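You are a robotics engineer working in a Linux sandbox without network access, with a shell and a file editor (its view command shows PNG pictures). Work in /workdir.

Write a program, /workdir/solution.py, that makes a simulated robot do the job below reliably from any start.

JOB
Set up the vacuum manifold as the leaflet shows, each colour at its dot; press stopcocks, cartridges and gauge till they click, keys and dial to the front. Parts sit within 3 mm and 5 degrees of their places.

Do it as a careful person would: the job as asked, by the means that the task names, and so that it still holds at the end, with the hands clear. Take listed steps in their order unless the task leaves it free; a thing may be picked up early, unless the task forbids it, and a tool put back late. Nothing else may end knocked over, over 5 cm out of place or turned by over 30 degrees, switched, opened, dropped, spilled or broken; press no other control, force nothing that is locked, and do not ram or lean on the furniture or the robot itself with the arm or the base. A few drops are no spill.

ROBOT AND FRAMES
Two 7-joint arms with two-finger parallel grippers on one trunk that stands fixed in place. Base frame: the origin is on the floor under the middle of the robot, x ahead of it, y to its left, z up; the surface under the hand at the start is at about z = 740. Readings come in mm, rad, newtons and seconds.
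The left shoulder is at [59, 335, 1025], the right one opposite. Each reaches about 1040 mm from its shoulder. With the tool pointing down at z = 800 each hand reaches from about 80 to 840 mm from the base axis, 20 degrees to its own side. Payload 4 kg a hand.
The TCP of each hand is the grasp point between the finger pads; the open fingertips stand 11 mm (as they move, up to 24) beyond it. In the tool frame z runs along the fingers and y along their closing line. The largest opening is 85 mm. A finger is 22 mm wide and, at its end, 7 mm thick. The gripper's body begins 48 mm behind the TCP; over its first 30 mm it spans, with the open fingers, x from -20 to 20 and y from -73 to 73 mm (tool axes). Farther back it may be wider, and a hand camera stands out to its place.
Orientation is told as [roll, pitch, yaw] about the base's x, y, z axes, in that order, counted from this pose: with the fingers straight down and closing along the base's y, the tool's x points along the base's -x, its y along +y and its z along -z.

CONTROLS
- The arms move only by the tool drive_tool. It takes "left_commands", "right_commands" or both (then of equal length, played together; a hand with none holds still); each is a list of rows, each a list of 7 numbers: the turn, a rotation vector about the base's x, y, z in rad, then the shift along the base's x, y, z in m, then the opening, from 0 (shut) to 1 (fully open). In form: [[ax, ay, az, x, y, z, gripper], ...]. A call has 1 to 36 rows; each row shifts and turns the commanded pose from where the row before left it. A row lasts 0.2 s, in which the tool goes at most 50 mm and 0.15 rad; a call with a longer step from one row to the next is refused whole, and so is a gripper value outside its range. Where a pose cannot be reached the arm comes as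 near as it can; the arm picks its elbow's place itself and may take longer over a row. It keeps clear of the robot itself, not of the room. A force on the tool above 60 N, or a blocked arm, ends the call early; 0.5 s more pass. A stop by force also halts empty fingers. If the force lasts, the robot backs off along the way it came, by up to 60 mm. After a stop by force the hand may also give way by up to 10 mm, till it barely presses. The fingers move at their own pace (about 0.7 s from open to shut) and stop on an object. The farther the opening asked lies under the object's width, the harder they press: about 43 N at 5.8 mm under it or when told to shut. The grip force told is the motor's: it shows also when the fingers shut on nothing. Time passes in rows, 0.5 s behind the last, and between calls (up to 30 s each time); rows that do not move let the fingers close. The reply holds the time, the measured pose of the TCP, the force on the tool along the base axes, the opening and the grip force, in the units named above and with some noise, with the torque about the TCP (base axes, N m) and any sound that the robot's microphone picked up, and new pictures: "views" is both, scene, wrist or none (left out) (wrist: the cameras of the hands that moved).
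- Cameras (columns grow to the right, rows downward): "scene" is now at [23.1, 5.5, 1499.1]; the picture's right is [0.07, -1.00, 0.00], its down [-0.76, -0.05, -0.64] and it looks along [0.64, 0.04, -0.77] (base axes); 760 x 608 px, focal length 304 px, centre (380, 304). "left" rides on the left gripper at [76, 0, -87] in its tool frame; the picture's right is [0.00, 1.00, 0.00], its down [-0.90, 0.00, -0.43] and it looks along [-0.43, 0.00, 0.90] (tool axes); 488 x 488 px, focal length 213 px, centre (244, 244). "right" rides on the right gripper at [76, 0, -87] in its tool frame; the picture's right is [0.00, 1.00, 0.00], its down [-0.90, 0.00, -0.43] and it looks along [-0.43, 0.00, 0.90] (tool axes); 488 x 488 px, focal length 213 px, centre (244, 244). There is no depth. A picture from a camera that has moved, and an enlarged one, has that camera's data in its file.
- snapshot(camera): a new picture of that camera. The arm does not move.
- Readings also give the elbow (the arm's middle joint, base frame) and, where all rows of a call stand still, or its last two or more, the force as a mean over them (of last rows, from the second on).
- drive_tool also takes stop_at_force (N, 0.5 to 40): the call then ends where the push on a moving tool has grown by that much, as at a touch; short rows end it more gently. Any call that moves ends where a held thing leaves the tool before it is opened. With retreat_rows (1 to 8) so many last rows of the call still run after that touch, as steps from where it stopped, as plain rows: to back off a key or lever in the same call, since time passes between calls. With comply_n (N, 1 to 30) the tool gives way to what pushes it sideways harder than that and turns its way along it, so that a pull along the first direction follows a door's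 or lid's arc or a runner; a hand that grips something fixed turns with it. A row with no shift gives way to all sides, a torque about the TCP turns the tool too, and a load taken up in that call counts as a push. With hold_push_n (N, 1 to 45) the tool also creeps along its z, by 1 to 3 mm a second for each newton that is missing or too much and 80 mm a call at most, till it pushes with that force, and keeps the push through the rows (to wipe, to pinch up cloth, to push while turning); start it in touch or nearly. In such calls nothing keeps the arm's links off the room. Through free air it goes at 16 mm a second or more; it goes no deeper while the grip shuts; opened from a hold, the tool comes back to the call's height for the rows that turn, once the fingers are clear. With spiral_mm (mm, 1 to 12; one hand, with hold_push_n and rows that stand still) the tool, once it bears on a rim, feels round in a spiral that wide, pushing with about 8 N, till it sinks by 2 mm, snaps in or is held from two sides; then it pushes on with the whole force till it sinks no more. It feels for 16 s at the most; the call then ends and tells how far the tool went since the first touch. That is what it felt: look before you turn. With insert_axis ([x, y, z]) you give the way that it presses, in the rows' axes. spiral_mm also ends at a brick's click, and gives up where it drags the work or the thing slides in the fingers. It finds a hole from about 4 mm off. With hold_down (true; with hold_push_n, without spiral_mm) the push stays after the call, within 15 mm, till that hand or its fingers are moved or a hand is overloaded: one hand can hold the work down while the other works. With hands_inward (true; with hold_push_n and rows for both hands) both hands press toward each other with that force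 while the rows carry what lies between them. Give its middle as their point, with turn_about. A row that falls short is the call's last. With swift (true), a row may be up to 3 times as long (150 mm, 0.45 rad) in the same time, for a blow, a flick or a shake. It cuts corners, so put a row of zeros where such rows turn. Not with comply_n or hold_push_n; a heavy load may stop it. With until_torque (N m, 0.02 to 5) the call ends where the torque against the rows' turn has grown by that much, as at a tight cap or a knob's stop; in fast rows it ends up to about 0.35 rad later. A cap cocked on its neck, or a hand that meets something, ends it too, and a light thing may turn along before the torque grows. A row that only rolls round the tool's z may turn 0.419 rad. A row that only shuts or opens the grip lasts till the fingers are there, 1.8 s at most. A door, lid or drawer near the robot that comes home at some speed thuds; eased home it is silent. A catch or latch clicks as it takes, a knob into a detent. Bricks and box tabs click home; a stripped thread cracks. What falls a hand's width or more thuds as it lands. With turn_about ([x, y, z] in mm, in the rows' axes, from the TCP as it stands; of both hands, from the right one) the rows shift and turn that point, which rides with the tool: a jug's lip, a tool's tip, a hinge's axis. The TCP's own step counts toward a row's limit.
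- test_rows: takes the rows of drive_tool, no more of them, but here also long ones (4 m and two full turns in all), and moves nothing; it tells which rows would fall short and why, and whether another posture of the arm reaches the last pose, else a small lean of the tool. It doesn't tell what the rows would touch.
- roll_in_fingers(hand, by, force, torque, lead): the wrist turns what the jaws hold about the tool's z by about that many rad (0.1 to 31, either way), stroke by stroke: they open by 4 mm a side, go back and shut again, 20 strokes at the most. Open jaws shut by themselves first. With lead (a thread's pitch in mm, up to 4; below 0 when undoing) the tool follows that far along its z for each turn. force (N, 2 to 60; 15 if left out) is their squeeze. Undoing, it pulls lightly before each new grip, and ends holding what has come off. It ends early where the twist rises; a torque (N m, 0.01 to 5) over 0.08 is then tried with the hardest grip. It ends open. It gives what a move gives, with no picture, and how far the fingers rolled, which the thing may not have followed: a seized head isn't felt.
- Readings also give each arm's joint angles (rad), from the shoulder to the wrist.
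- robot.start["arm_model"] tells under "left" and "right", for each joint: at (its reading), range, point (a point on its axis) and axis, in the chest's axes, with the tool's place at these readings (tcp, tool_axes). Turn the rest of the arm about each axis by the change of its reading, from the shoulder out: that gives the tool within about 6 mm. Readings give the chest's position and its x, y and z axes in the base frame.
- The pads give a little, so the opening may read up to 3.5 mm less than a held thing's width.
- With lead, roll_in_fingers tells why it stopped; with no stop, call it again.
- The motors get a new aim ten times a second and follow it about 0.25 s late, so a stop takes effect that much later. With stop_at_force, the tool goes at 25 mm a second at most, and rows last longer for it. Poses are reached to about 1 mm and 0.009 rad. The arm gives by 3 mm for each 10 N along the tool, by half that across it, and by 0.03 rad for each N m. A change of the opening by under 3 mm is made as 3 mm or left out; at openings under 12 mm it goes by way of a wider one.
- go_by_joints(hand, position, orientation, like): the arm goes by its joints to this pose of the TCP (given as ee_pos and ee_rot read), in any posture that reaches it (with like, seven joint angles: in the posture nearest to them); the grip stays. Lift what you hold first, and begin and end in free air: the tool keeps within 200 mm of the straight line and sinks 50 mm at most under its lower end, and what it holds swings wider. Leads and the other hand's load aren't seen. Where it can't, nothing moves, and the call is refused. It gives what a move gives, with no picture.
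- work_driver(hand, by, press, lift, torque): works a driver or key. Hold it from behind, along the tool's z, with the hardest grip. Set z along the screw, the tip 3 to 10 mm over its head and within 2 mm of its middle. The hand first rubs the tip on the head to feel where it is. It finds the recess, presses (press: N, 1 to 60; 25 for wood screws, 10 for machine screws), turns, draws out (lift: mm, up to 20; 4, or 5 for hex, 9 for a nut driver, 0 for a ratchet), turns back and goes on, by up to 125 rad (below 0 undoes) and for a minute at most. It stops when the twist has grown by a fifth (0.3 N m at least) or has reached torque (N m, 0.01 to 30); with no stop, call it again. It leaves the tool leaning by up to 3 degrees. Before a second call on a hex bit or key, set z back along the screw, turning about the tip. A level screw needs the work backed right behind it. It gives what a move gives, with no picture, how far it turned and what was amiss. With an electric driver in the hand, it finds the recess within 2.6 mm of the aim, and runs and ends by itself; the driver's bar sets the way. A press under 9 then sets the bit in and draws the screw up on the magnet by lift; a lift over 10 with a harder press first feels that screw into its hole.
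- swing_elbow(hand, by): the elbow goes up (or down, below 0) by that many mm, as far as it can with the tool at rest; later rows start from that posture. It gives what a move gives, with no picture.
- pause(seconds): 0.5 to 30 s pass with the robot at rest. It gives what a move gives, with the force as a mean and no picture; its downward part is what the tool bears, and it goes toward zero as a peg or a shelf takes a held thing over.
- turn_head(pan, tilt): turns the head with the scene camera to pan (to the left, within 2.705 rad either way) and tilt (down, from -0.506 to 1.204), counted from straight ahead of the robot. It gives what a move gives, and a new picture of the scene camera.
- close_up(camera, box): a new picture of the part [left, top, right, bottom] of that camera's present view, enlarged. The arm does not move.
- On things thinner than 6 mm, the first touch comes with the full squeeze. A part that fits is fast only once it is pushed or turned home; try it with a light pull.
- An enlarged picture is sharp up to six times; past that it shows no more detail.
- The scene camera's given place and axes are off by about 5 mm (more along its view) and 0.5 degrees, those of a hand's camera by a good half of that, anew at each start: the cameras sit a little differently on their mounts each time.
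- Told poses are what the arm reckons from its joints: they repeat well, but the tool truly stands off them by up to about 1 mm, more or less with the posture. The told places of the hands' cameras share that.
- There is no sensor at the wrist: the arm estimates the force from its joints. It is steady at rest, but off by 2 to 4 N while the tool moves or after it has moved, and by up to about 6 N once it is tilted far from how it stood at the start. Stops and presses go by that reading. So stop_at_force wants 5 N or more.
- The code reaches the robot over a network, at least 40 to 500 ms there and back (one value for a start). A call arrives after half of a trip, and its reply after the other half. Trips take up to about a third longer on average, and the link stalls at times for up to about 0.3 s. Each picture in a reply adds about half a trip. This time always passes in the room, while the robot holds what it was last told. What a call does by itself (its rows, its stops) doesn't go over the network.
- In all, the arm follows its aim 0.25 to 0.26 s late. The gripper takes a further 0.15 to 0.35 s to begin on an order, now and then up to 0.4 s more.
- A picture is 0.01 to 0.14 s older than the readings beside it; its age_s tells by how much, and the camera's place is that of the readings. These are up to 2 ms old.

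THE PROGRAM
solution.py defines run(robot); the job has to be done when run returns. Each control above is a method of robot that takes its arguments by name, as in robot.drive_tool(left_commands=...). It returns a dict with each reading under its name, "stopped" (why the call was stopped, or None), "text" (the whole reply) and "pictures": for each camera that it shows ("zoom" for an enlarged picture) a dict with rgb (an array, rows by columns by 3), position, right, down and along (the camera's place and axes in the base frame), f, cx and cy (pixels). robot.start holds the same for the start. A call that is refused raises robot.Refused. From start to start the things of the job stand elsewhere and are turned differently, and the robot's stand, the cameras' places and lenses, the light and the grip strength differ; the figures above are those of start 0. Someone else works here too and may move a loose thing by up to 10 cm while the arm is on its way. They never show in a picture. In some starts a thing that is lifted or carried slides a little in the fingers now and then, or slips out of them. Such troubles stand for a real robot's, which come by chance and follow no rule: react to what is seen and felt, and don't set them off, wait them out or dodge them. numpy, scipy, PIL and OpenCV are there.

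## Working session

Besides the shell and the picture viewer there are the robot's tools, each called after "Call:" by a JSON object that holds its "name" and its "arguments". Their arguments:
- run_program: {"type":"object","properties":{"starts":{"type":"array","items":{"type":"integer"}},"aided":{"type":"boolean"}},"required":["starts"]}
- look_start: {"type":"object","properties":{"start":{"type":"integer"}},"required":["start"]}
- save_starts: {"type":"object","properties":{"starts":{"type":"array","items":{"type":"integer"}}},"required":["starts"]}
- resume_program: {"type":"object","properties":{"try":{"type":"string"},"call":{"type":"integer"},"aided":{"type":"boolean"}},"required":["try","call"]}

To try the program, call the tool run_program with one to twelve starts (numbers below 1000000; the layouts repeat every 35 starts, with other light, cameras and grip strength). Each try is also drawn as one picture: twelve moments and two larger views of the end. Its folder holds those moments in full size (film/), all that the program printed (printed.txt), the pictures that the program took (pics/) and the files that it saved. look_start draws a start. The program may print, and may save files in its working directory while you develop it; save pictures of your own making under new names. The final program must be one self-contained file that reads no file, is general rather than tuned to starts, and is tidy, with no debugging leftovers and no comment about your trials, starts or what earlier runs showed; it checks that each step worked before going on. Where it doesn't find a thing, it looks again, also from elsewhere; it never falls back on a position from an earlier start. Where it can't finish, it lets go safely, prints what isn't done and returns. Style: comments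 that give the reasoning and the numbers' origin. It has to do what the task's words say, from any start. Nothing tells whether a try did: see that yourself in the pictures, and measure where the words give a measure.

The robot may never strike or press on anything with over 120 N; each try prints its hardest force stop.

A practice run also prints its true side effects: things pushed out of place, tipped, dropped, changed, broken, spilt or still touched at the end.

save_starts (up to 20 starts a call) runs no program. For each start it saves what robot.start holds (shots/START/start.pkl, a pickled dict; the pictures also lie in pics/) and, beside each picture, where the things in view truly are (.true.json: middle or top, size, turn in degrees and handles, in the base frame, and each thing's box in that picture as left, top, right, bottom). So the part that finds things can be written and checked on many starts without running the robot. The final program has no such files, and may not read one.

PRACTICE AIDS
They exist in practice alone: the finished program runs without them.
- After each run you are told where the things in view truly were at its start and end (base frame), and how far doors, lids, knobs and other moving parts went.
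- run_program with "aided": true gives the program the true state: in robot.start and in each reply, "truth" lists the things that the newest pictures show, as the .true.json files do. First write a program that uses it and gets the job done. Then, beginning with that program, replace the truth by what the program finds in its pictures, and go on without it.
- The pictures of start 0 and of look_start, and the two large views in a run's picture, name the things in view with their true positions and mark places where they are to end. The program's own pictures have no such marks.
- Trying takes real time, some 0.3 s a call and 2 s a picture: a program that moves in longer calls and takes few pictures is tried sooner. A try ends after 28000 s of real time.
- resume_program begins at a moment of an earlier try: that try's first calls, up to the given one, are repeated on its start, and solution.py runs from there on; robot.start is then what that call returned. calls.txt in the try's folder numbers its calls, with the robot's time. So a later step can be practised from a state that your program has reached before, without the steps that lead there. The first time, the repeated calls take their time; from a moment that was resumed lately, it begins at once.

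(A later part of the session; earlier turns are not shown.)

```bash
cd /workdir; cat src/c_vision.py
```

```text
# -------------------------------------------------------------------- vision
# Things are first found by their colours (search), then measured by their edges (fit).

def evidence_table():
    """How much a pixel's label speaks for (+1) or against (-1) the paint expected there."""
    table = 2 * np.eye(len(PAINT)) - 1
    for paint, label, worth in (
            ('brass', 'yellow', 1), ('blue', 'slate', -0.5), ('frost', 'glass', 1),
            ('frost', 'grey', 0.5), ('frost', 'white', 0), ('frost', 'table', -0.5),
            ('glass', 'grey', 0.5), ('glass', 'white', 0), ('white', 'glass', 0.5),
            ('white', 'grey', 0.2), ('grey', 'glass', 0.5), ('grey', 'slate', 0.5),
            ('black', 'slate', 0.7), ('black', 'grey', -0.5), ('slate', 'black', 0.7),
            ('slate', 'grey', 0.4), ('slate', 'glass', 0), ('hand', 'black', 1),
            ('hand', 'slate', 1), ('hole', 'black', 1), ('hole', 'slate', 1)):
        table[PAINT[paint], PAINT[label]] = worth
    table[PAINT['any']] = table[:, PAINT['any']] = 0
    return table.astype(np.float32)


EVIDENCE = evidence_table()


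def classify(rgb):
    """Labels each pixel. Ratios of channels are used, since shade leaves them alone."""
    r, g, b = np.moveaxis(np.log(cv2.GaussianBlur(rgb, (0, 0), 0.8) + 8), -1, 0)
    redder, bluer = r - g, b - g
    hue = np.degrees(np.arctan2(bluer + 0.04, redder))
    vivid = np.hypot(redder, bluer + 0.04) > 0.33      # the table has 0.16, the paints 0.7 up
    cool = bluer - redder + 0.25                       # table 0, glass 0.1, racks 0.25, blue 0.7 up
    light = np.exp(g) - 8
    rules = (('red', vivid & (abs(hue) < 45)), ('yellow', vivid & (abs(hue + 80) <= 35)),
             ('green', vivid & (abs(hue + 150) < 35)), ('blue', (cool > 0.58) & (hue > 90)),
             ('table', (cool < 0.055) & (light > 50)), ('black', light < 50),
             ('slate', light < 88), ('white', light > 168), ('glass', cool < 0.18))
    return np.select([rule for _, rule in rules], [PAINT[name] for name, _ in rules],
                     PAINT['grey']).astype(np.uint8)


class Camera:
    """What is known of a camera beyond its told place: its mount's error and colour cast."""

    def __init__(self, shift, turn):
        self.doubt = np.diag([shift] * 3 + [rad(turn)] * 3)
        self.mount = np.eye(4)
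        self.gain = np.ones(3)


class View:
    """One picture. `blind` is the part of the robot that may stand in it."""

    def __init__(self, picture, camera, blind):
        self.camera, self.blind = camera, blind
        self.raw = cv2.GaussianBlur(np.asarray(picture['rgb'], np.float32), (0, 0), 0.8)
        self.size = np.array(self.raw.shape[1::-1])
        axes = np.array([picture['right'], picture['down'], picture['along']]).T
        self.told = pose(picture['position'], Rotation.from_matrix(axes).as_rotvec())
        self.focal = float(picture['f'])
        self.centre = np.array([picture['cx'], picture['cy']], float) - 0.5
        self.rgb = self.labels = None

    @property
    def at(self):
        return self.told @ self.camera.mount

    def pixel(self, points):
        q = (points - origin(self.at)) @ self.at[:3, :3]
        return self.centre + self.focal * q[..., :2] / np.maximum(q[..., 2:], 1)

    def rays(self, pixels):
        q = (pixels - self.centre) / self.focal
        return unit(np.concatenate([q, np.ones_like(q[..., :1])], -1)) @ self.at[:3, :3].T

    def on_level(self, pixels, z):
        rays = self.rays(pixels)
        return origin(self.at) + rays * (z - self.at[2, 3]) / np.minimum(rays[..., 2:], -1e-3)

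    def inside(self, pixels):
        return ((pixels > 3) & (pixels < self.size - 4)).all(-1)

    def shows(self, thing):
        """Whether the thing is in the picture. A vial seen along its axis is all but invisible."""
        slant = np.arccos(abs(unit(thing.middle - origin(self.at)) @ thing.at[:3, 2]))
        return self.inside(self.pixel(thing.middle)) and (thing.kind != 'vial' or slant > rad(18))

    def scale(self, point):
        """Pixels per mm at this point."""
        return self.focal / max((point - origin(self.at)) @ self.at[:3, 2], 1)

    def within(self, shape, low, high):
        """The solids that may show between these two pixels."""
        q = self.pixel(shape.corners())
        return shape[((q.max(1) > low) & (q.min(1) < high)).all(-1)]

    def balance(self, scene):
        """Takes out exposure and colour cast, by the table and the white things in view."""
        q = np.stack(np.meshgrid(*np.linspace(4, self.size - 5, 36).T), -1).reshape(-1, 2)
        _, paint, expected = (scene + self.blind).cast(origin(self.at), self.rays(q))
        seen = self.raw[q[:, 1].astype(int), q[:, 0].astype(int)] + 1
        table = (paint == PAINT['table']) & in_work_area(self.on_level(q, TABLE_Z))
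        white = (paint == PAINT['white']) & (expected[:, 1] > 190)
        for known in (table, table | white):
            if known.sum() > 100:
                self.camera.gain = np.median(expected[known] / seen[known], 0)
                break
        self.rgb = self.raw * self.camera.gain.astype(np.float32)
        self.labels = classify(self.rgb)
        return self

    def unexplained(self, known):
        """The labels, with all wiped that the known solids account for."""
        labels = np.pad(self.labels[1:-1, 1:-1], 1, constant_values=PAINT['any'])
        known = self.within(known + self.blind, 0, self.size)
        for paint in np.unique(known.paint):
            cover = np.zeros_like(labels)
            for corners in known[known.paint == paint].corners():
                if ((corners - origin(self.at)) @ self.at[:3, 2]).min() > 5:
                    hull = cv2.convexHull(self.pixel(corners).astype(np.int32))
                    cv2.fillConvexPoly(cover, hull, 1)
            cover = cv2.dilate(cover, np.ones((5, 5), np.uint8)) > 0
            if paint != PAINT['hand']:
                cover &= (EVIDENCE[paint] > 0)[labels]
            labels[cover] = PAINT['any']
        return labels


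WORK_AREA = np.array([(300, -450), (960, 680)])     # the part of the table the hands can serve


def in_work_area(points):
    return ((points[..., :2] > WORK_AREA[0]) & (points[..., :2] < WORK_AREA[1])).all(-1)


def template(view, thing, at):
    """Points on what shows of the thing and on the table round it, with their paints.
    Each paint has the same say; but a part's own colour has as much as all the others, and a
    big thing's small colour marks share one."""
    shape, eye = thing.shape.moved(at), origin(view.at)
    rng = np.random.default_rng(0)
    solid = np.arange(900) % len(shape.half)
    spread = shape.half[solid] + 6 * (rng.random((900, 1)) < 0.35)
    aims = carry(shape.at[solid], (rng.uniform(-1, 1, (900, 3)) * spread)[:, None])[:, 0]
    rays = unit(aims - eye)
    depth, paint, _ = shape.cast(eye, rays)
    depth = np.where(np.isfinite(depth), depth, (TABLE_Z - eye[2]) / np.minimum(rays[:, 2], -1e-3))
    mute = [PAINT['any']] + [PAINT['table']] * (thing.host is not None)
    own, marks = PAINT.get(thing.colour), [PAINT[colour] for colour in COLOURS[:4]]
    group = np.where(np.isin(paint, marks) & (paint != own), -1, paint)
    kinds = [p for p in np.unique(group) if (group == p).sum() > 5 and p not in mute]
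    if own in kinds and len(kinds) > 1:
        kinds = [p for other in kinds if other != own for p in (own, other)]
    # The paints take turns, so that the first few points already tell a lot.
    pools = {p: itertools.cycle(np.flatnonzero(group == p)) for p in kinds}
    order = np.array([next(pools[p]) for p in itertools.islice(itertools.cycle(kinds), 140)], int)
    return (eye + rays * depth[:, None])[order] - origin(at), paint[order]


def matches(view, labels, thing, stances, places, slack=0):
    """The best of all stances (poses), each shifted to all places, as (score, pose), best first.
    A score runs from -1 to 1 and is 0 for what is hidden. A paint may show `slack` mm off its
    place. Most places are dropped after a few points."""
    paints = np.unique([*thing.shape.paint, PAINT['table']])
    reach = np.ones((2 * int(slack * view.scale(places.mean(0))) + 1,) * 2, np.uint8)
    worth = np.array([cv2.dilate(EVIDENCE[paint][labels], reach) for paint in paints])
    results = []
    for stance in stances:
        points, paint = template(view, thing, pose(places.mean(0)) @ stance)
        layer = np.searchsorted(paints, paint)
        spots, total = places + origin(stance), np.zeros(len(places))
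        for a, b in ((0, 10), (10, 26), (26, 60), (60, None)):
            keep = np.argsort(-total, kind='stable')[:max(len(total) // 6, 60) if a else None]
            spots, total = spots[keep], total[keep]
            q = np.clip(np.rint(view.pixel(spots[:, None] + points[a:b])), 0, view.size - 1).astype(int)
            total += worth[layer[a:b], q[..., 1], q[..., 0]].sum(1)
        results += zip(total / max(len(points), 1), pose(spots) @ attitude(stance))
    return sorted(results, key=lambda result: -result[0])


def search(view, labels, thing, stances, places, step):
    """The best (score, pose), for places `step` mm apart. The five best matches that differ
    are gone over again more finely."""
    leads = []
    for _, at in matches(view, labels, thing, stances, places, 0.8 * step):
        if len(leads) < 5 and all(norm(origin(at) - origin(lead)) > 15 or
                                  norm(rotvec(at @ inv(lead))) > 0.3 for lead in leads):
            leads.append(at)
    turns = spin(rad(sorted(np.arange(-6, 7, 1.5), key=abs) if thing.size > 100 else [0]))
    return max((matches(view, labels, thing, turns @ attitude(at), grid(origin(at), 2 * step, 1))[0]
                for at in leads), key=lambda result: result[0])


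def likeliest(view, labels, shape, poses):
    """The pose that accounts for the most pixels. Unlike a template, this tells a hidden key
    from one that shows."""
    q = view.pixel(carry(poses, shape.corners().reshape(-1, 3))).reshape(-1, 2)
    q = np.stack(np.meshgrid(*np.linspace(q.min(0), q.max(0), 50).T), -1).reshape(-1, 2)
    q = np.clip(q, 0, view.size - 1).astype(int)
    paints = np.array([shape.moved(at).cast(origin(view.at), view.rays(q))[1] for at in poses])
    worth = EVIDENCE[paints, labels[q[:, 1], q[:, 0]]] * (paints != PAINT['table'])
    return poses[worth.sum(1).argmax()]


def grid(centre, radius, step):
    ticks = np.arange(-(radius // step), radius // step + 1) * step
    offsets = np.stack(np.meshgrid(ticks, ticks, [0.0]), -1).reshape(-1, 3)
    offsets = offsets[np.argsort(norm(offsets), kind='stable')]     # ties go to the middle
    return centre + offsets[norm(offsets) <= radius * 1.05]


def edges(view, thing, others, span):
    """Looks for the thing's edges within `span` pixels of where they are expected.
    Gives the model's points, the normals of the planes through the eye in which they were
    seen, their worth, and the worth of all that were looked for."""
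    eye, shape, scale = origin(view.at), thing.placed, view.scale(origin(thing.at))
    points, ways, curves = shape.outline(eye, 4 / scale)
    q = view.pixel(points)
    points, ways, curves, q = (a[view.inside(q)] for a in (points, ways, curves, q))
    if not len(q):
        return points, points, np.zeros(0), 0
    along = unit(view.pixel(points + 0.01 * ways) - q)
    across = along[:, ::-1] * (-1, 1)
    # An edge counts if nothing hides it and its two sides should differ in colour.
    scene = shape + view.within(others + view.blind, q.min(0) - 2, q.max(0) + 2)
    depth, paint, colour = (np.split(a, 2) for a in scene.cast(
        eye, view.rays(np.vstack([q + 1.5 * across, q - 1.5 * across]))))
    contrast = colour[0] - colour[1]
    bulge = np.sqrt(3 * curves / scale) / np.maximum(norm(np.cross(ways, unit(points - eye))), 0.1)
    use = ((np.minimum(*depth) > norm(points - eye) - 1 - 5 / scale - bulge) & (norm(contrast) > 10)
           & ~np.isin(paint, [PAINT['any'], PAINT['hand']]).any(0))
    # Glass bends and mirrors what is behind it: of such things only a band's edges, and a flat
    # pane's against the table, are quite as modelled.
    plain = (np.isin(paint, PAINT.get(thing.colour)).any(0)
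             | np.isin(paint, [PAINT['table'], PAINT['glass']]).all(0))
    worth = use * np.where(plain | (thing.kind not in ('vial', 'chamber')), 1, 0.15)
    # Points on parallel edges err alike, so each direction counts as 20 readings at the most.
    direction = abs(ways @ thing.at[:3, :3]).argmax(1)
    worth *= 20 / np.maximum(np.bincount(direction, worth, 3), 20)[direction]
    points, q, along, across, contrast, worth = (
        a[use] for a in (points, q, along, across, contrast, worth))
    if not len(q):
        return points, points, worth, 0
    steps = np.arange(-span - 1, span + 2)
    line = q[:, None] + steps[:, None] * across[:, None]
    profile = sum(cv2.remap(view.rgb, (line + k * along[:, None]).astype(np.float32), None,
                            cv2.INTER_LINEAR, borderMode=cv2.BORDER_REPLICATE)
                  for k in (-1.2, 0, 1.2)) / 3
    slope = np.gradient(dot(profile, unit(contrast)[:, None]), axis=1)[:, 1:-1]
    before, here, after = slope[:, :-2], slope[:, 1:-1], slope[:, 2:]
    merit = np.where((here >= before) & (here >= after), np.sqrt(np.maximum(here, 0)), 0)
    pick = np.arange(len(q)), (merit * np.exp(-(steps[2:-2] / span) ** 2 / 0.72)).argmax(1)
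    before, here, after = before[pick], here[pick], after[pick]
    offset = steps[2:-2][pick[1]] + np.clip(
        0.5 * (before - after) / np.minimum(before - 2 * here + after, -1e-6), -0.5, 0.5)
    seen = (merit[pick] > 0) & (here > np.maximum(1, 0.04 * norm(contrast)))
    q = q + offset[:, None] * across
    normals = unit(np.cross(view.rays(q), view.rays(q + along)))
    return points[seen], normals[seen], worth[seen], worth.sum()


def freedom(at, slides, turns, about=None):
    """The small motions open to a thing, as columns in its own frame; each is given in the
    room's axes, as long as it is likely to be."""
    lever = np.zeros(3) if about is None else origin(at) - about
    columns = [(s, np.zeros(3)) for s in slides] + [(np.cross(w, lever), w) for w in turns]
    return (np.array(columns, float) @ at[:3, :3]).reshape(-1, 6).T


def fit(views, loose, others, cameras=(), spans=(10, 6, 4, 3)):
    """Moves the loose things ({thing: freedom}) and the cameras' mounts till the models' edges
    lie on the pictures'. Gives for each thing the share of its edges found within 1.5 pixels."""
    motions = {**loose, **{camera: camera.doubt for camera in cameras}}
    ends = np.cumsum([0] + [m.shape[1] for m in motions.values()])
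    cells = {key: slice(a, b) for key, a, b in zip(motions, ends, ends[1:])}
    starts = {key: key.at if key in loose else key.mount for key in motions}
    state = np.zeros(ends[-1])
    for span in spans:
        sightings = []
        for view, thing in itertools.product(views, loose):
            rest = union([others] + [t.placed for t in loose if t is not thing])
            points, normals, worth, sought = edges(view, thing, rest, span)
            sightings.append((view, thing, carry(inv(thing.at), points),
                              normals @ view.at[:3, :3], worth, sought))
        for _ in range(4):
            # Gauss-Newton with Cauchy weights; a reading is good to a sixth of the span.
            stiffness, pull = np.eye(len(state)), -state
            tally = {thing: np.zeros(2) for thing in loose}
            for view, thing, points, normals, worth, sought in sightings:
                link = inv(view.at) @ thing.at
                seen = carry(link, points)
                normals = normals * (view.focal / np.maximum(seen[:, 2:], 1))
                miss, own = dot(seen, normals), normals @ link[:3, :3]
                slopes = np.zeros((len(miss), len(state)))
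                slopes[:, cells[thing]] = np.c_[own, np.cross(points, own)] @ loose[thing]
                if view.camera in cells:
                    slopes[:, cells[view.camera]] = -np.c_[
                        normals, np.cross(seen, normals)] @ view.camera.doubt
                weight = worth / ((span / 6) ** 2 + miss ** 2)
                stiffness += slopes.T * weight @ slopes
                pull = pull - slopes.T @ (weight * miss)
                tally[thing] += worth[abs(miss) < 1.5].sum(), sought
            state = state + np.linalg.solve(stiffness, pull)
            for key, motion in motions.items():
                moved = starts[key] @ pose(*np.split(motion @ state[cells[key]], 2))
                setattr(key, 'at' if key in loose else 'mount', moved)
    return {thing: found / max(sought, 10) for thing, (found, sought) in tally.items()}
```

```bash
cd /workdir; cat src/d_plan.py
```

```text
# ------------------------------------------------------------------ planning

DOWN = spin(np.pi, Y)                       # the tool with its fingers down, closing along y
UPPER_ARM, FOREARM, WRIST_TO_TCP = 421, 314, 310        # from the robot's arm model
LENS = (76, 0, -87)                         # the hand's camera in the tool's frame


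def wrist_of(tools):
    return origin(tools) - WRIST_TO_TCP * tools[..., :3, 2]


def posture(shoulder, tools):
    """For an arm with its elbow up: the wrist as seen from the shoulder, the wrist's bend, and
    the last joint's twist, which is 0 with the camera on the outer side."""
    wrist = wrist_of(tools) - shoulder
    stretch, way = norm(wrist)[..., None], unit(wrist)
    cosine = np.clip((FOREARM ** 2 + stretch ** 2 - UPPER_ARM ** 2) / (2 * FOREARM * stretch), -1, 1)
    forearm = way * cosine - unit(Z - way * way[..., 2:]) * np.sqrt(1 - cosine ** 2)
    x, y, z = (dot(forearm, tools[..., :3, i]) for i in range(3))
    return wrist, np.arccos(np.clip(z, -1, 1)), np.arctan2(y, x)


def strain(shoulder, tools):
    """A cost that is 0 in easy postures and infinite past the limits of fine control: an arm
    all but straight, a wrist over the shoulder, near the trunk or unbent, a joint at its end."""
    wrist, bend, twist = posture(shoulder, tools)
    excess = np.maximum(0, [(value - easy) / (limit - easy) for value, easy, limit in (
        (norm(wrist), 640, 715), (norm(wrist[..., :2]), 400, 320), (wrist[..., 0], 280, 180),
        (bend, 0.7, 0.45), (bend, 1.6, 1.9), (abs(twist), rad(90), rad(145)),
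        (tilt(tools @ DOWN), 0, rad(61)))])
    return np.where(excess.max(0) > 1, np.inf, 2 * (excess ** 2).sum(0))


def between(shoulder, start, end):
    """Poses on a way that swings the wrist round the shoulder, and that turns the last joint
    the way it can go, which need not be the shorter one."""
    ends = np.array([start, end])
    wrist, _, twist = posture(shoulder, ends)
    bearing = np.arctan2(wrist[:, 1], wrist[:, 0])
    local = spin(-bearing) @ attitude(ends)
    lean = unit(np.cross(-Z, local[:, :3, 2])) * tilt(local @ DOWN)[:, None]
    yaw = heading(pose(turn=-lean) @ local)
    values = np.c_[bearing, norm(wrist[:, :2]), origin(ends)[:, 2], twist + wrapped(yaw - twist), lean]
    count = 2 + int(max(norm(origin(end) - origin(start)) / 35, abs(np.diff(values[:, 3]))[0] / 0.1,
                        norm(rotvec(inv(start) @ end)) / 0.1))
    bearing, radius, height, yaw, *lean = np.linspace(*values, count).T
    turns = spin(bearing) @ pose(turn=np.transpose(lean)) @ spin(yaw) @ spin(np.pi, X)
    spots = (shoulder + radius[:, None] * spin(bearing)[:, :3, 0] + WRIST_TO_TCP * turns[:, :3, 2])
    return pose(np.c_[spots[:, :2], height]) @ turns


def pinches(width, bearings, leans, depth):
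    """Tool poses that pinch the z axis, with the fingertips' lowest corner at height 0.
    A leaning pad is set so that the axis enters it within `depth` of that height."""
    side = np.where(leans < 0, -1.0, 1.0)[:, None]
    aside = np.minimum(11 * np.cos(leans), depth / np.maximum(np.tan(abs(leans)), 1e-6))[:, None]
    corner = -11 * side * X + finger_reach(width) * Z
    tools = pose(side * aside * X) @ spin(leans, Y) @ DOWN @ pose(-corner)
    return (spin(bearings)[:, None] @ tools).reshape(-1, 4, 4)


ACROSS, ALONG, ANY_WAY = rad([0, 180]), rad([90, 270]), circle(24)
LEANS = rad(np.arange(-52.5, 53, 7.5))
# `spot` is where the fingertips end, in the part's frame: as deep as leaves them clear of its
# seat. `widths` are the opening when holding and when coming or going. In a grip that is not
# `firm` the part swings when it is pushed.
Grip = namedtuple('Grip', 'spot widths bearings cost leans depth firm', defaults=(0, LEANS, 2, True))
GRIPS = {
    'vial': [Grip((0, 0, 28), (18, 26), ANY_WAY), Grip((0, 0, 38), (18, 26), ANY_WAY, 1)],
    'chamber': [Grip((x, 0, 45), (58, 66), ACROSS, abs(x) / 15) for x in (0, -20, 20, -40, 40)],
    'plate': [Grip((x, 0, 6.8), (58, 66), ACROSS, abs(x) / 15) for x in (0, -20, 20, -40, 40)] + [
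        Grip((STATION['blue'], 0, 18.8), (13, 21), ANY_WAY, 4)],
    # The key is too narrow to bear a pad. The fingers go beside it, and open only so far as
    # the next station leaves room; else they take the collar above it.
    'stopcock': [Grip((0, 0, 12), (13.6, 18.5), ALONG),
                 Grip((0, 0, 25.8), (13.6, 21), ANY_WAY, 1, depth=0.5, firm=False)],
    'gauge': [Grip((0, 0, 32), (16, 24), ACROSS), Grip((0, 0, 33), (44, 52), ALONG, 2)],
    # From a lean of 30 degrees on, the pads pass under the flange and hold the barrel along
    # 20 mm; else they meet the flange alone.
    'cartridge': [Grip((0, 0, 15), (15, 27), ANY_WAY, 0, LEANS[abs(LEANS) > rad(29)], 5.5),
                  Grip((0, 0, 45), (20.8, 28), ANY_WAY, firm=False)]}
# Tool poses in a part's frame, with the grip and the cost of each.
Options = namedtuple('Options', 'tools grips costs')


def spread(grips):
    """All the tool poses that these grips allow."""
    groups = [pose(g.spot) @ pinches(g.widths[0], g.bearings, g.leans, g.depth) for g in grips]
    grips = [grip for grip, group in zip(grips, groups) for _ in group]
    return Options(np.concatenate(groups), grips, np.array([grip.cost for grip in grips], float))


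@lru_cache
def upright_grasps(kind):
    tools, grips, costs = spread(GRIPS[kind])
    # The camera should see the part's foot, which the gauge's case hides up to 35 degrees.
    slant = np.arccos(unit(carry(tools, [LENS])[:, 0])[:, 2])
    need = {'gauge': 38, 'plate': 0, 'chamber': 0}.get(kind, 25)
    return Options(tools, grips, costs + np.clip((rad(need) - slant) / rad(12), 0, 1.5))


def for_pushing(options):
    """The options with a cost on weak grips that about outweighs a stopover."""
    return options._replace(costs=options.costs + [9 * (not grip.firm) for grip in options.grips])


def pokes(thing):
    """Ways to press on a part's top: flat with shut fingers, or else with the edge of the
    fingertips, held 6 mm apart so that they bear on the rim and not in the bore."""
    top = (0, 0, thing.height)
    return spread([Grip(top, (0, 0), ANY_WAY, 0, rad([0]), 1),
                   Grip(top, (6, 6), ANY_WAY, 2, rad([-30, -15, 15, 30]), 0)])


def grasps(thing):
    return upright_grasps(thing.kind)


@lru_cache
def hand_skin(*widths):
    """Points on the fingers and on the rest of the hand, at all these openings."""
    return (np.vstack([fingers_shape(width).skin(4) for width in widths]),
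            wrist_shape(max(widths)).skin(13))


class Heights:
    """Maps of how high things stand, each grown sideways by a margin. A hand that is above them
    can also come and go straight down and up."""

    MARGINS = (2, 4, 8, 15, 25)
    CORNER, SIZE = np.array([100, -700]), np.array([1100, 1600])

    def __init__(self, shape, leaflet):
        self.to_leaflet = inv(leaflet.at)
        self.maps = {m: np.full(self.SIZE[::-1], TABLE_Z, np.float32) for m in self.MARGINS}
        for corners in sorted(shape.corners(), key=lambda c: c[:, 2].max()):
            hull = cv2.convexHull(np.rint((corners[:, :2] - self.CORNER) * 16).astype(np.int32))
            for margin, heights in self.maps.items():
                cv2.fillConvexPoly(heights, hull, corners[:, 2].max(), shift=4)
                cv2.polylines(heights, [hull], True, corners[:, 2].max(), 2 * margin - 1, shift=4)

    def lift(self, points, margin):
        """How far these points have to rise to be above everything."""
        cell = np.clip(np.rint(points[..., :2] - self.CORNER), 0, self.SIZE - 1).astype(int)
        # The leaflet's slope is carried on sideways, 80 mm farther back, to fence off the wall
        # and what stands along it.
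        x, y, _ = np.moveaxis(carry(self.to_leaflet, points), -1, 0)
        slope = TABLE_Z + (y + margin + 5 - 80 * (abs(x) > 216 + margin)) / np.tan(LEAFLET_LEAN)
        ground = np.maximum(self.maps[margin][cell[..., 1], cell[..., 0]], slope)
        return (ground - points[..., 2]).max(-1)

    def crowding(self, tool, widths):
        """A cost for how close the hand comes to other things while it shuts or opens."""
        fingers, wrist = (carry(tool, skin) for skin in hand_skin(*widths))
        for near, far, cost in zip(self.MARGINS, self.MARGINS[1:], (np.inf, 3, 1.2, 0.4)):
            if self.lift(fingers, near) > -1.2 or self.lift(wrist, far) > -5:
                return cost
        return 0


Plan = namedtuple('Plan', 'cost hand grasp grip goal')


def best_plan(hand, heights, start, goals, options, penalty=0):
    """The cheapest grasp and goal to take a part from `start` (None if it is in the hand).
    Crowding is slow to work out, so it is added in the order of the other costs."""
    tools, grips, costs = options
    total = costs + strain(hand.shoulder, goals[:, None] @ tools) + np.reshape(penalty, (-1, 1))
    if start is not None:
        total += strain(hand.shoulder, start @ tools)
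    best, known = Plan(np.inf, hand, None, None, None), {}
    for g, t in zip(*np.unravel_index(np.argsort(total, axis=None), total.shape)):
        cost = total[g, t]
        if cost >= best.cost:
            break
        for at in (start, goals[g]):
            if at is not None and cost < best.cost:
                tool = at @ tools[t]
                key = (tool.round(2) + 0.0).tobytes(), grips[t].widths
                if key not in known:
                    known[key] = heights.crowding(tool, grips[t].widths)
                cost += known[key]
        if cost < best.cost:
            best = Plan(cost, hand, tools[t], grips[t], g)
    return best
```

```bash
cd /workdir; cat src/e_hand.py
```

```text
# --------------------------------------------------------------------- hands

class Trouble(Exception):
    """A step did not work. The room's model is left so that it can be tried again."""


class Link:
    """Calls the robot, and keeps its latest readings and the clicks that it has heard."""

    def __init__(self, robot):
        self.robot, self.readings, self.clicks = robot, dict(robot.start), 0

    def __call__(self, control, **arguments):
        try:
            reply = getattr(self.robot, control)(**arguments)
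        except self.robot.Refused as refusal:
            raise Trouble(f'{control} was refused: {refusal}') from refusal
        self.readings.update(reply)
        self.clicks += any(line.startswith('heard') and ('snap' in line or 'click' in line)
                           for line in reply['text'].splitlines())
        return reply


class Hand:
    FULL_WIDTH = 85
    GIVE = 0.7          # mm that the arm yields for each newton, as measured pressing down

    def __init__(self, link, side):
        self.link, self.side = link, side
        self.sign = 1 if side == 'left' else -1
        self.shoulder = np.array([59, 335 * self.sign, 1025])
        self.camera = Camera(shift=3, turn=0.35)
        self.lens = View(link.readings['pictures'][side], self.camera, None)
        self.eye = inv(self.at) @ self.lens.told
        self.opening = self.FULL_WIDTH
        # The thing held, its pose in the tool's frame, the kind of grip, and how far off that
        # pose it seemed to the camera when it was taken.
        self.load = self.hold = self.style = self.seeming = None
        # Out of the other hand's way, out of the head's view, and short of the side wall.
        spot, yaw = ((380, 560, 1000), 215) if side == 'left' else ((420, -330, 1000), 180)
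        self.rest = pose(spot, rad(yaw) * Z) @ DOWN

    def reading(self, name):
        return np.array(self.link.readings[f'{self.side}_{name}'], float)

    @property
    def at(self):
        turn = Rotation.from_euler('xyz', self.reading('ee_rot')).as_rotvec()
        return pose(self.reading('ee_pos'), turn) @ DOWN

    @property
    def width(self):
        return float(self.reading('grip_width'))

    @property
    def force(self):
        return self.reading('contact_force')

    @property
    def rolls(self):
        """Whether the fingers hold a stopcock's or port's round stem, which they don't square."""
        return self.width < 14.5

    @property
    def shape(self):
        return fingers_shape(self.width) + wrist_shape(self.width)

    def rows(self, poses, step=45):
        """Rows that lead through these poses, by at most `step` mm and 0.14 rad a row."""
        rows = []
        for a, b in zip(poses, poses[1:]):
            turn, shift = rotvec(b @ inv(a)), origin(b) - origin(a)
            count = int(max(norm(shift) / step, norm(turn) / 0.14)) + 1
            rows += [[*(turn / count), *(shift / count / 1000), self.opening / self.FULL_WIDTH]] * count
        return rows

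    def drive(self, rows, **options):
        """Plays the rows; tells why they were cut short, if they were."""
        stopped = None
        while rows and not stopped:
            commands = {f'{self.side}_commands': np.array(rows[:36]).tolist()}
            stopped = self.link('drive_tool', views='none', **commands, **options)['stopped']
            rows = rows[36:]
        if self.load:
            self.load.at = self.at @ self.hold
            if self.width < self.style.widths[0] / 3 or 'left the tool' in (stopped or ''):
                thing, self.load = self.load, None
                thing.found = False
                raise Trouble(f'the {thing.name} slipped out of the fingers')
        return stopped

    def take(self, thing, grip):
        self.load, self.hold, self.style = thing, inv(self.at) @ thing.at, grip
        thing.host = None

    def shift(self, by, step=45, **options):
        return self.drive(self.rows([np.eye(4), pose(by)], step), **options)

    def settle(self, goal, tries=3):
        """Closes in on a pose nearby. The motors' aims come in steps of 1 mm and 0.5 degrees,
        so half of that is as near as it is sure to get."""
        for _ in range(tries):
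            miss = origin(goal) - origin(self.at)
            if max(*abs(miss[:2]), abs(miss[2]) / 2) < 0.55 and norm(rotvec(goal @ inv(self.at))) < 0.01:
                return
            if self.drive(self.rows([self.at, goal], 20)):
                raise Trouble(f'the {self.side} hand was stopped')
        if norm(origin(goal) - origin(self.at)) > 2.5:
            raise Trouble(f'the {self.side} hand does not get there')

    def grip(self, opening):
        self.opening = min(opening, self.FULL_WIDTH)
        self.shift((0, 0, 0))

    def unload(self, free):
        """Backs off till the push is gone; `free` is the force read before the touch."""
        for _ in range(4):
            push = (self.force - free)[2]
            if push < 3:
                return
            self.shift(0.9 * self.GIVE * push * Z, 8)

    def wiggle(self, radius):
        """Bears down with about 9 N while it goes twice round a small circle, and eases off."""
        turn = np.arange(17) * np.pi / 4
        way = np.c_[radius * np.cos(turn), radius * np.sin(turn), np.maximum(-3 * np.arange(17), -12)]
        start = origin(self.at)
        aim = origin(self.at) if self.drive(self.rows(pose([0 * Z, *way, way[-1] * Z]))) else start + way[-1] * Z
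        self.shift((origin(self.at) - aim) * Z, 8)

    def press(self, free, most, lowest):
        """Pushes down by about 4 N at a time till something clicks, the push is at its most,
        or the hand is under the height `lowest`; then backs off. Tells whether it clicked."""
        clicks, start, aim = self.link.clicks, origin(self.at), origin(self.at)
        for _ in range(25):
            push, at = self.force - free, origin(self.at)
            if self.link.clicks > clicks or push[2] > most or at[2] < lowest:
                break
            # The arm swerves under load, which shows as a side force or as a drift; both are
            # steered against, to keep the push straight.
            step = np.append((0.15 * push + 0.6 * (start - at))[:2], -3)
            aim = origin(self.at) if self.shift(step, 3) else aim + step
        self.shift(origin(self.at) - aim, 8)
        self.unload(free)
        return self.link.clicks > clicks

    def unwind(self):
        """The last joint starts near one end of its range; this brings it to the middle."""
        spot = np.maximum(origin(self.at), (-np.inf, -np.inf, 1000))
        bearing = np.arctan2(*(spot - self.shoulder)[1::-1])
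        self.link('go_by_joints', hand=self.side, position=spot.tolist(),
                  orientation=[0, 0, float(wrapped(bearing + np.pi))],
                  like=[float(-self.sign * bearing), 0.5, 0, 1.5, 0, 1.2, 0])

    def raise_elbow(self):
        """The elbow drifts sideways as the hand turns; the planning counts on it being up."""
        way = unit(wrist_of(self.at) - self.shoulder)
        elbow = self.reading('elbow') - self.shoulder
        if abs(unit(elbow - way * (elbow @ way)) @ unit(np.cross(way, Z))) > np.sin(rad(20)):
            self.link('swing_elbow', hand=self.side, by=150)

    def picture(self, points=None):
        """The whole view, or the square that holds these points, enlarged up to three times."""
        if points is None:
            return self.link('snapshot', camera=self.side)['pictures'][self.side]
        self.lens.told = self.at @ self.eye
        q, full = self.lens.pixel(points), self.lens.size.min()
        side = int(np.clip(np.ptp(q, axis=0).max(), full / 3, full))
        corner = np.clip((q.min(0) + q.max(0) - side) / 2, 0, full - side).astype(int)
        frame = [*corner.tolist(), *(corner + side).tolist()]
        return self.link('close_up', camera=self.side, box=frame)['pictures']['zoom']
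```

```bash
cd /workdir; cat src/f_room.py
```

```text
# ---------------------------------------------------------------------- room

# A thing counts as found from this colour score and this share of its edges on. Right matches
# come to about twice as much; wrong ones fail at least one of the two.
SURE_SCORE, SURE_EDGES = 0.2, 0.45


def level(at, slide=6, turn=5):
    """The freedom of something that stands at a known height."""
    return freedom(at, [slide * X, slide * Y], [rad(turn) * Z])


class Room:
    """Knows where everything is, keeps that up to date, and moves the hands through it."""

    def __init__(self, link):
        self.link = link
        self.hands = [Hand(link, side) for side in ('left', 'right')]
        self.camera = Camera(shift=6, turn=0.5)
        self.base, self.plate = Thing('base', base_shape()), Thing('plate', plate_shape())
        self.chamber, self.gauge = Thing('chamber', chamber_shape()), Thing('gauge', gauge_shape())
        self.leaflet = Thing('leaflet', leaflet_shape())
        self.racks = [Thing('rack', rack_shape(length)) for length in (273, 242)]
        self.vials, self.stopcocks, self.cartridges = (
            [Thing(kind, shape(colour), colour) for colour in COLOURS] for kind, shape in (
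                ('vial', vial_shape), ('stopcock', stopcock_shape), ('cartridge', cartridge_shape)))
        # In the order in which they are looked for: what is found can't be taken for the rest.
        self.things = [self.base, self.plate, self.leaflet, *self.racks, self.gauge,
                       *self.stopcocks, *self.cartridges, self.chamber, *self.vials]

    # ---- the model

    def solids(self, without=()):
        return union(t.placed for t in self.things if t.known and t not in without)

    def stack(self, thing):
        """The thing with all that stands in it."""
        return [thing] + [t for t in self.things if t.found and t.host and t.host.rests_on(thing)]

    def move(self, thing, to):
        change = to @ inv(thing.at)
        for member in self.stack(thing):
            member.at = change @ member.at

    def whole(self, thing):
        """A stand-in that has the shape of the thing's whole stack."""
        shape = union(t.shape.moved(inv(thing.at) @ t.at) for t in self.stack(thing))
        stand_in = Thing(thing.kind, shape, thing.colour, thing.at)
        stand_in.host = thing.host
        return stand_in

    def holder(self, thing):
        return next((hand for hand in self.hands if hand.load is thing), None)

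    def heights(self, hand, without=()):
        other = self.hands[hand is self.hands[0]]
        return Heights(self.solids([hand.load, *without]) + other.shape.moved(other.rest),
                       self.leaflet)

    # ---- moving

    def clear_height(self, hand, heights, tools, *openings):
        """How far the hand with its load has to rise from these poses to pass over everything."""
        points = np.vstack(hand_skin(round(hand.width), *openings))
        if hand.load:
            points = np.vstack([points, carry(hand.hold, hand.load.shape.skin(6))])
        return heights.lift(carry(tools, points), 15) + 15

    def travel(self, hand, goal, opening=None):
        """Goes straight up, across at a clear height and straight down."""
        other = self.hands[hand is self.hands[0]]
        if goal is not hand.rest and norm(origin(other.at) - origin(other.rest)) > 20:
            self.travel(other, other.rest)
        way = between(hand.shoulder, hand.at, goal)
        opening = hand.opening if opening is None else opening
        lift = self.clear_height(hand, self.heights(hand), way, opening or round(hand.width))
        cruise = np.max((way[:, 2, 3] + lift)[lift > 0], initial=0)
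        if cruise > 1150:
            raise Trouble(f'there is no way for the {hand.side} hand')
        way[:, 2, 3] = np.maximum(way[:, 2, 3], cruise)
        # The arm rounds corners off, so it waits a row at each.
        step = 30 if hand.load else 45
        rows = hand.rows([hand.at, way[0], way[0]], step)
        hand.opening = opening
        stopped = hand.drive(rows + hand.rows([*way, way[-1], goal], step))
        if stopped or norm(origin(hand.at) - origin(goal)) > 10:
            raise Trouble(f'the {hand.side} hand did not get there ({stopped})')
        hand.raise_elbow()

    def park(self):
        for hand in sorted(self.hands, key=lambda h: -norm(origin(h.at) - origin(h.rest))):
            if norm(origin(hand.at) - origin(hand.rest)) > 20:
                self.travel(hand, hand.rest)

    # ---- looking

    def view(self, hand, points=None):
        picture = hand.picture(points)
        return View(picture, hand.camera, hand.shape.moved(hand.at)).balance(self.solids())

    def overview(self):
        """The table as the head sees it, enlarged four times, put together from six tiles."""
        self.park()
        tiles = [[self.link('close_up', camera='scene', box=[u, v, u + 190, v + 152])['pictures']['zoom']
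                  for u in (95, 285, 475)] for v in (140, 292)]
        picture = dict(tiles[0][0], rgb=np.vstack([np.hstack([t['rgb'] for t in row]) for row in tiles]))
        blind = union(hand.shape.moved(hand.at) for hand in self.hands)
        return View(picture, self.camera, blind).balance(self.solids())

    def viewpoint(self, hand, thing, attitudes):
        """(cost, tool pose) for a good look at a thing: near, in the clear part of the picture,
        and from about 40 degrees off the vertical, since a vial's band shows only from the side."""
        middle, reach = thing.middle, 140 + 0.4 * thing.size
        spots = np.vstack([grid(middle + height * Z, 150, 50) for height in (60, 100, 140, 180)])
        tools = (pose(spots)[:, None] @ attitudes).reshape(-1, 4, 4)
        eyes = tools @ hand.eye
        sight = middle - origin(eyes)
        right, down, along = (dot(sight, eyes[:, :3, i]) for i in range(3))
        slant = np.arccos(-unit(sight)[:, 2])
        along = np.maximum(along, 1)
        cost = (strain(hand.shoulder, tools) + ((norm(sight) - reach) / 50) ** 2
                + ((slant - rad(38)) / rad(8 if thing.kind == 'vial' else 14)) ** 2
                + (right / along / 0.4) ** 2 + ((down / along + 0.2) / 0.25) ** 2)
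        heights, skin = self.heights(hand), thing.placed.skin(thing.size / 8)
        others = self.solids([hand.load, *self.stack(thing)])
        load = hand.load.shape.moved(hand.hold) if hand.load else union([])
        best = np.inf, None
        for i in np.argsort(cost)[:80]:
            if cost[i] >= best[0]:
                break
            if self.clear_height(hand, heights, tools[i], hand.FULL_WIDTH) <= 0:
                rays = skin - origin(eyes[i])
                screens = others + load.moved(tools[i])
                hidden = screens.cast(origin(eyes[i]), unit(rays))[0] < norm(rays) - 3
                best = min(best, (cost[i] + 8 * hidden.mean(), tools[i]), key=lambda b: b[0])
        return best

    def look_at(self, thing, hand=None, twists=(-60, 0, 60)):
        """Takes a hand to where it sees the thing well; gives that hand."""
        options = []
        for hand in [hand] if hand else self.hands:
            outward = spin(np.arctan2(*(thing.middle - hand.shoulder)[1::-1]))
            attitudes = np.array([outward @ spin(rad(lean), Y) @ spin(rad(180 + twist)) @ DOWN
                                  for lean in (15, 0, -15, -30, -45) for twist in twists])
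            options.append((*self.viewpoint(hand, thing, attitudes), hand))
        _, tool, hand = min(options, key=lambda option: option[0])
        if tool is None:
            raise Trouble(f'there is no view of the {thing.name}')
        self.travel(hand, tool)
        return hand

    def trial(self, view, thing, motions, reach):
        """(share of edges found, pose) of a fit that starts up to `reach` mm off."""
        copy = Thing(thing.kind, thing.shape, thing.colour, thing.at)
        span = int(np.clip(reach * view.scale(thing.middle), 4, 30))
        shares = fit([view], {copy: motions}, self.solids([thing]),
                     spans=(span, span, max(span // 2, 4), 4, 3))
        return shares[copy], copy.at

    def measure(self, view, thing, motions, reach=3, least=SURE_EDGES):
        """Moves the thing to where it fits the view; tells whether it does."""
        share, at = self.trial(view, thing, motions, reach)
        if share > least:
            self.move(thing, at)
        return share > least

    def spot(self, view, thing, stances, places, step, least=(SURE_SCORE, SURE_EDGES)):
        """Searches by colours, then fits the edges; tells whether the thing was found."""
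        before, labels = thing.at, view.unexplained(self.solids(self.stack(thing)))
        score, at = search(view, labels, self.whole(thing), stances, places, step)
        if score < least[0]:
            return False
        self.move(thing, at)
        found, thing.found = thing.found, True
        if self.measure(view, thing, level(at), 2 + thing.size / 30, least[1]):
            return True
        self.move(thing, before)
        thing.found = found
        return False

    def track(self, view, thing, radius):
        """Looks for a thing within this distance of where it was: by its edges alone, which
        also works where it shows only in part, and unless that fits well, by its colours too."""
        share, at = self.trial(view, thing, level(thing.at), min(radius, 3 + thing.size / 60))
        if share < 0.8 and self.spot(view, thing, [attitude(thing.at)], grid(origin(thing.at), radius, 2),
                                     2, least=(0.1, max(share, SURE_EDGES))):
            return True
        if share > SURE_EDGES:
            self.move(thing, at)
        return share > SURE_EDGES

    def review(self, view):
        """Marks as lost whatever this view shows to be gone from its place."""
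        for thing in self.things:
            if thing.found and not thing.host and not self.holder(thing) and view.shows(thing):
                labels = view.unexplained(self.solids(self.stack(thing)))
                score, _ = matches(view, labels, self.whole(thing), [attitude(thing.at)],
                                   grid(origin(thing.at), 6, 1.5))[0]
                thing.found = score > -0.2

    def find(self, view, thing):
        """Looks all over the table for a thing that stands on it."""
        step = 3 if thing.size < 100 else 6
        places = grid(np.append(WORK_AREA.mean(0), TABLE_Z), 700, step)
        stances = spin(np.zeros(1) if thing.kind in ROUND else circle(60))
        if thing is self.leaflet:
            places, stances = places + 200 * X, spin(rad(np.arange(-120, -59, 3)))
        places = places[(in_work_area(places) | (thing is self.leaflet))
                        & view.inside(view.pixel(places))]
        if thing is not self.leaflet and self.leaflet.found:
            free = Heights(self.solids(), self.leaflet).lift(places[:, None], 2) < 1
            places = places[free]
        return len(places) > 0 and self.spot(view, thing, stances, places, step)

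    def fill_rack(self, view, rack, parts):
        """Tells which of these parts is in which of the rack's slots, by their colours."""
        slots = pose(np.outer(SLOTS[parts[0].kind], X) + (RACK_TOP - ENTRY[parts[0].kind]) * Z)
        labels = view.unexplained(self.solids([rack, *parts]))
        for part in parts:
            part.host = rack
        scores = np.array([[matches(view, labels, part, [attitude(rack.at)], grid(origin(at), 5, 1), 1)[0][0]
                            for at in rack.at @ slots] for part in parts])
        for i, k in zip(*linear_sum_assignment(-scores)):
            if scores[i, k] > SURE_SCORE:
                parts[i].home = Seat(rack, slots[k], turns=24)
                parts[i].at, parts[i].found = parts[i].home.at, True

    def take_stock(self, view):
        """Looks in this view for all that is not known."""
        for thing in self.things:
            if thing.found:
                continue
            if thing is self.racks[0] and self.gauge.home is None:
                # The long rack is told from the short one, and end from end, by its gauge.
                seat = pose((*SLOTS['gauge'], 0, RACK_TOP - ENTRY['gauge']))
                pair = Thing('rack', thing.shape + self.gauge.shape.moved(seat))
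                thing.found, thing.at = self.find(view, pair), pair.at
            elif thing.kind in PUSH_FITS and thing.home is None:
                rack = self.racks[thing.kind == 'cartridge']
                if rack.found:
                    self.fill_rack(view, rack, [t for t in self.things
                                                if t.kind == thing.kind and t.home is None])
            else:
                self.find(view, thing)

    def missing(self):
        return [thing for thing in self.things if not thing.found]

    def survey(self):
        """Finds all that is not known: with the head, then from the hands. Gives the head's view."""
        overview = self.overview()
        self.review(overview)
        self.take_stock(overview)
        for x, y in ((480, 420), (740, 420), (740, 150), (480, 150), (480, -180), (740, -180)):
            if not self.missing():
                break
            hand = self.look_at(Thing('table', rod(130, (0, 1), 'any'), at=pose((x, y, TABLE_Z))))
            self.take_stock(self.view(hand))
        if self.missing():
            raise Trouble('not found: ' + ', '.join(thing.name for thing in self.missing()))
        return overview

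    def calibrate(self, overview):
        """Works out how the three cameras sit. Seen with a hand turned three ways, the base
        seems to wander by that camera's offset; the fit stops that. Tells whether it worked."""
        views, seen = [overview], []
        for hand, twist in itertools.product(self.hands, (-75, 0, 75)):
            self.look_at(self.base, hand, [twist])
            views.append(self.view(hand, self.base.placed.corners().reshape(-1, 3)))
            before = self.base.at
            if not self.spot(views[-1], self.base, [attitude(before)], grid(origin(before), 30, 2), 2,
                             least=(SURE_SCORE, 0.2)):
                return False
            if not seen:
                # Most of the head camera's error shows as one shift of the whole table.
                shift, self.base.at = pose(origin(self.base.at) - origin(before)), before
                self.camera.mount = inv(overview.told) @ shift @ overview.at
                for thing in self.things:
                    thing.at = shift @ thing.at
            seen.append(origin(self.base.at))
        if np.ptp(seen, axis=0).max() > 15:
            return False
        marks = {thing: Thing(thing.kind, thing.shape, at=thing.at)
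                 for thing in (self.base, self.plate, *self.racks)}
        shares = fit(views, {mark: level(mark.at) for mark in marks.values()}, self.solids(marks),
                     [self.camera] + [hand.camera for hand in self.hands], spans=(14, 10, 6, 4, 3))
        for thing, mark in marks.items():
            self.move(thing, mark.at)
        for thing in (self.leaflet, self.chamber, *self.vials):
            self.track(overview, thing, 10)
        return shares[marks[self.base]] > SURE_EDGES
```

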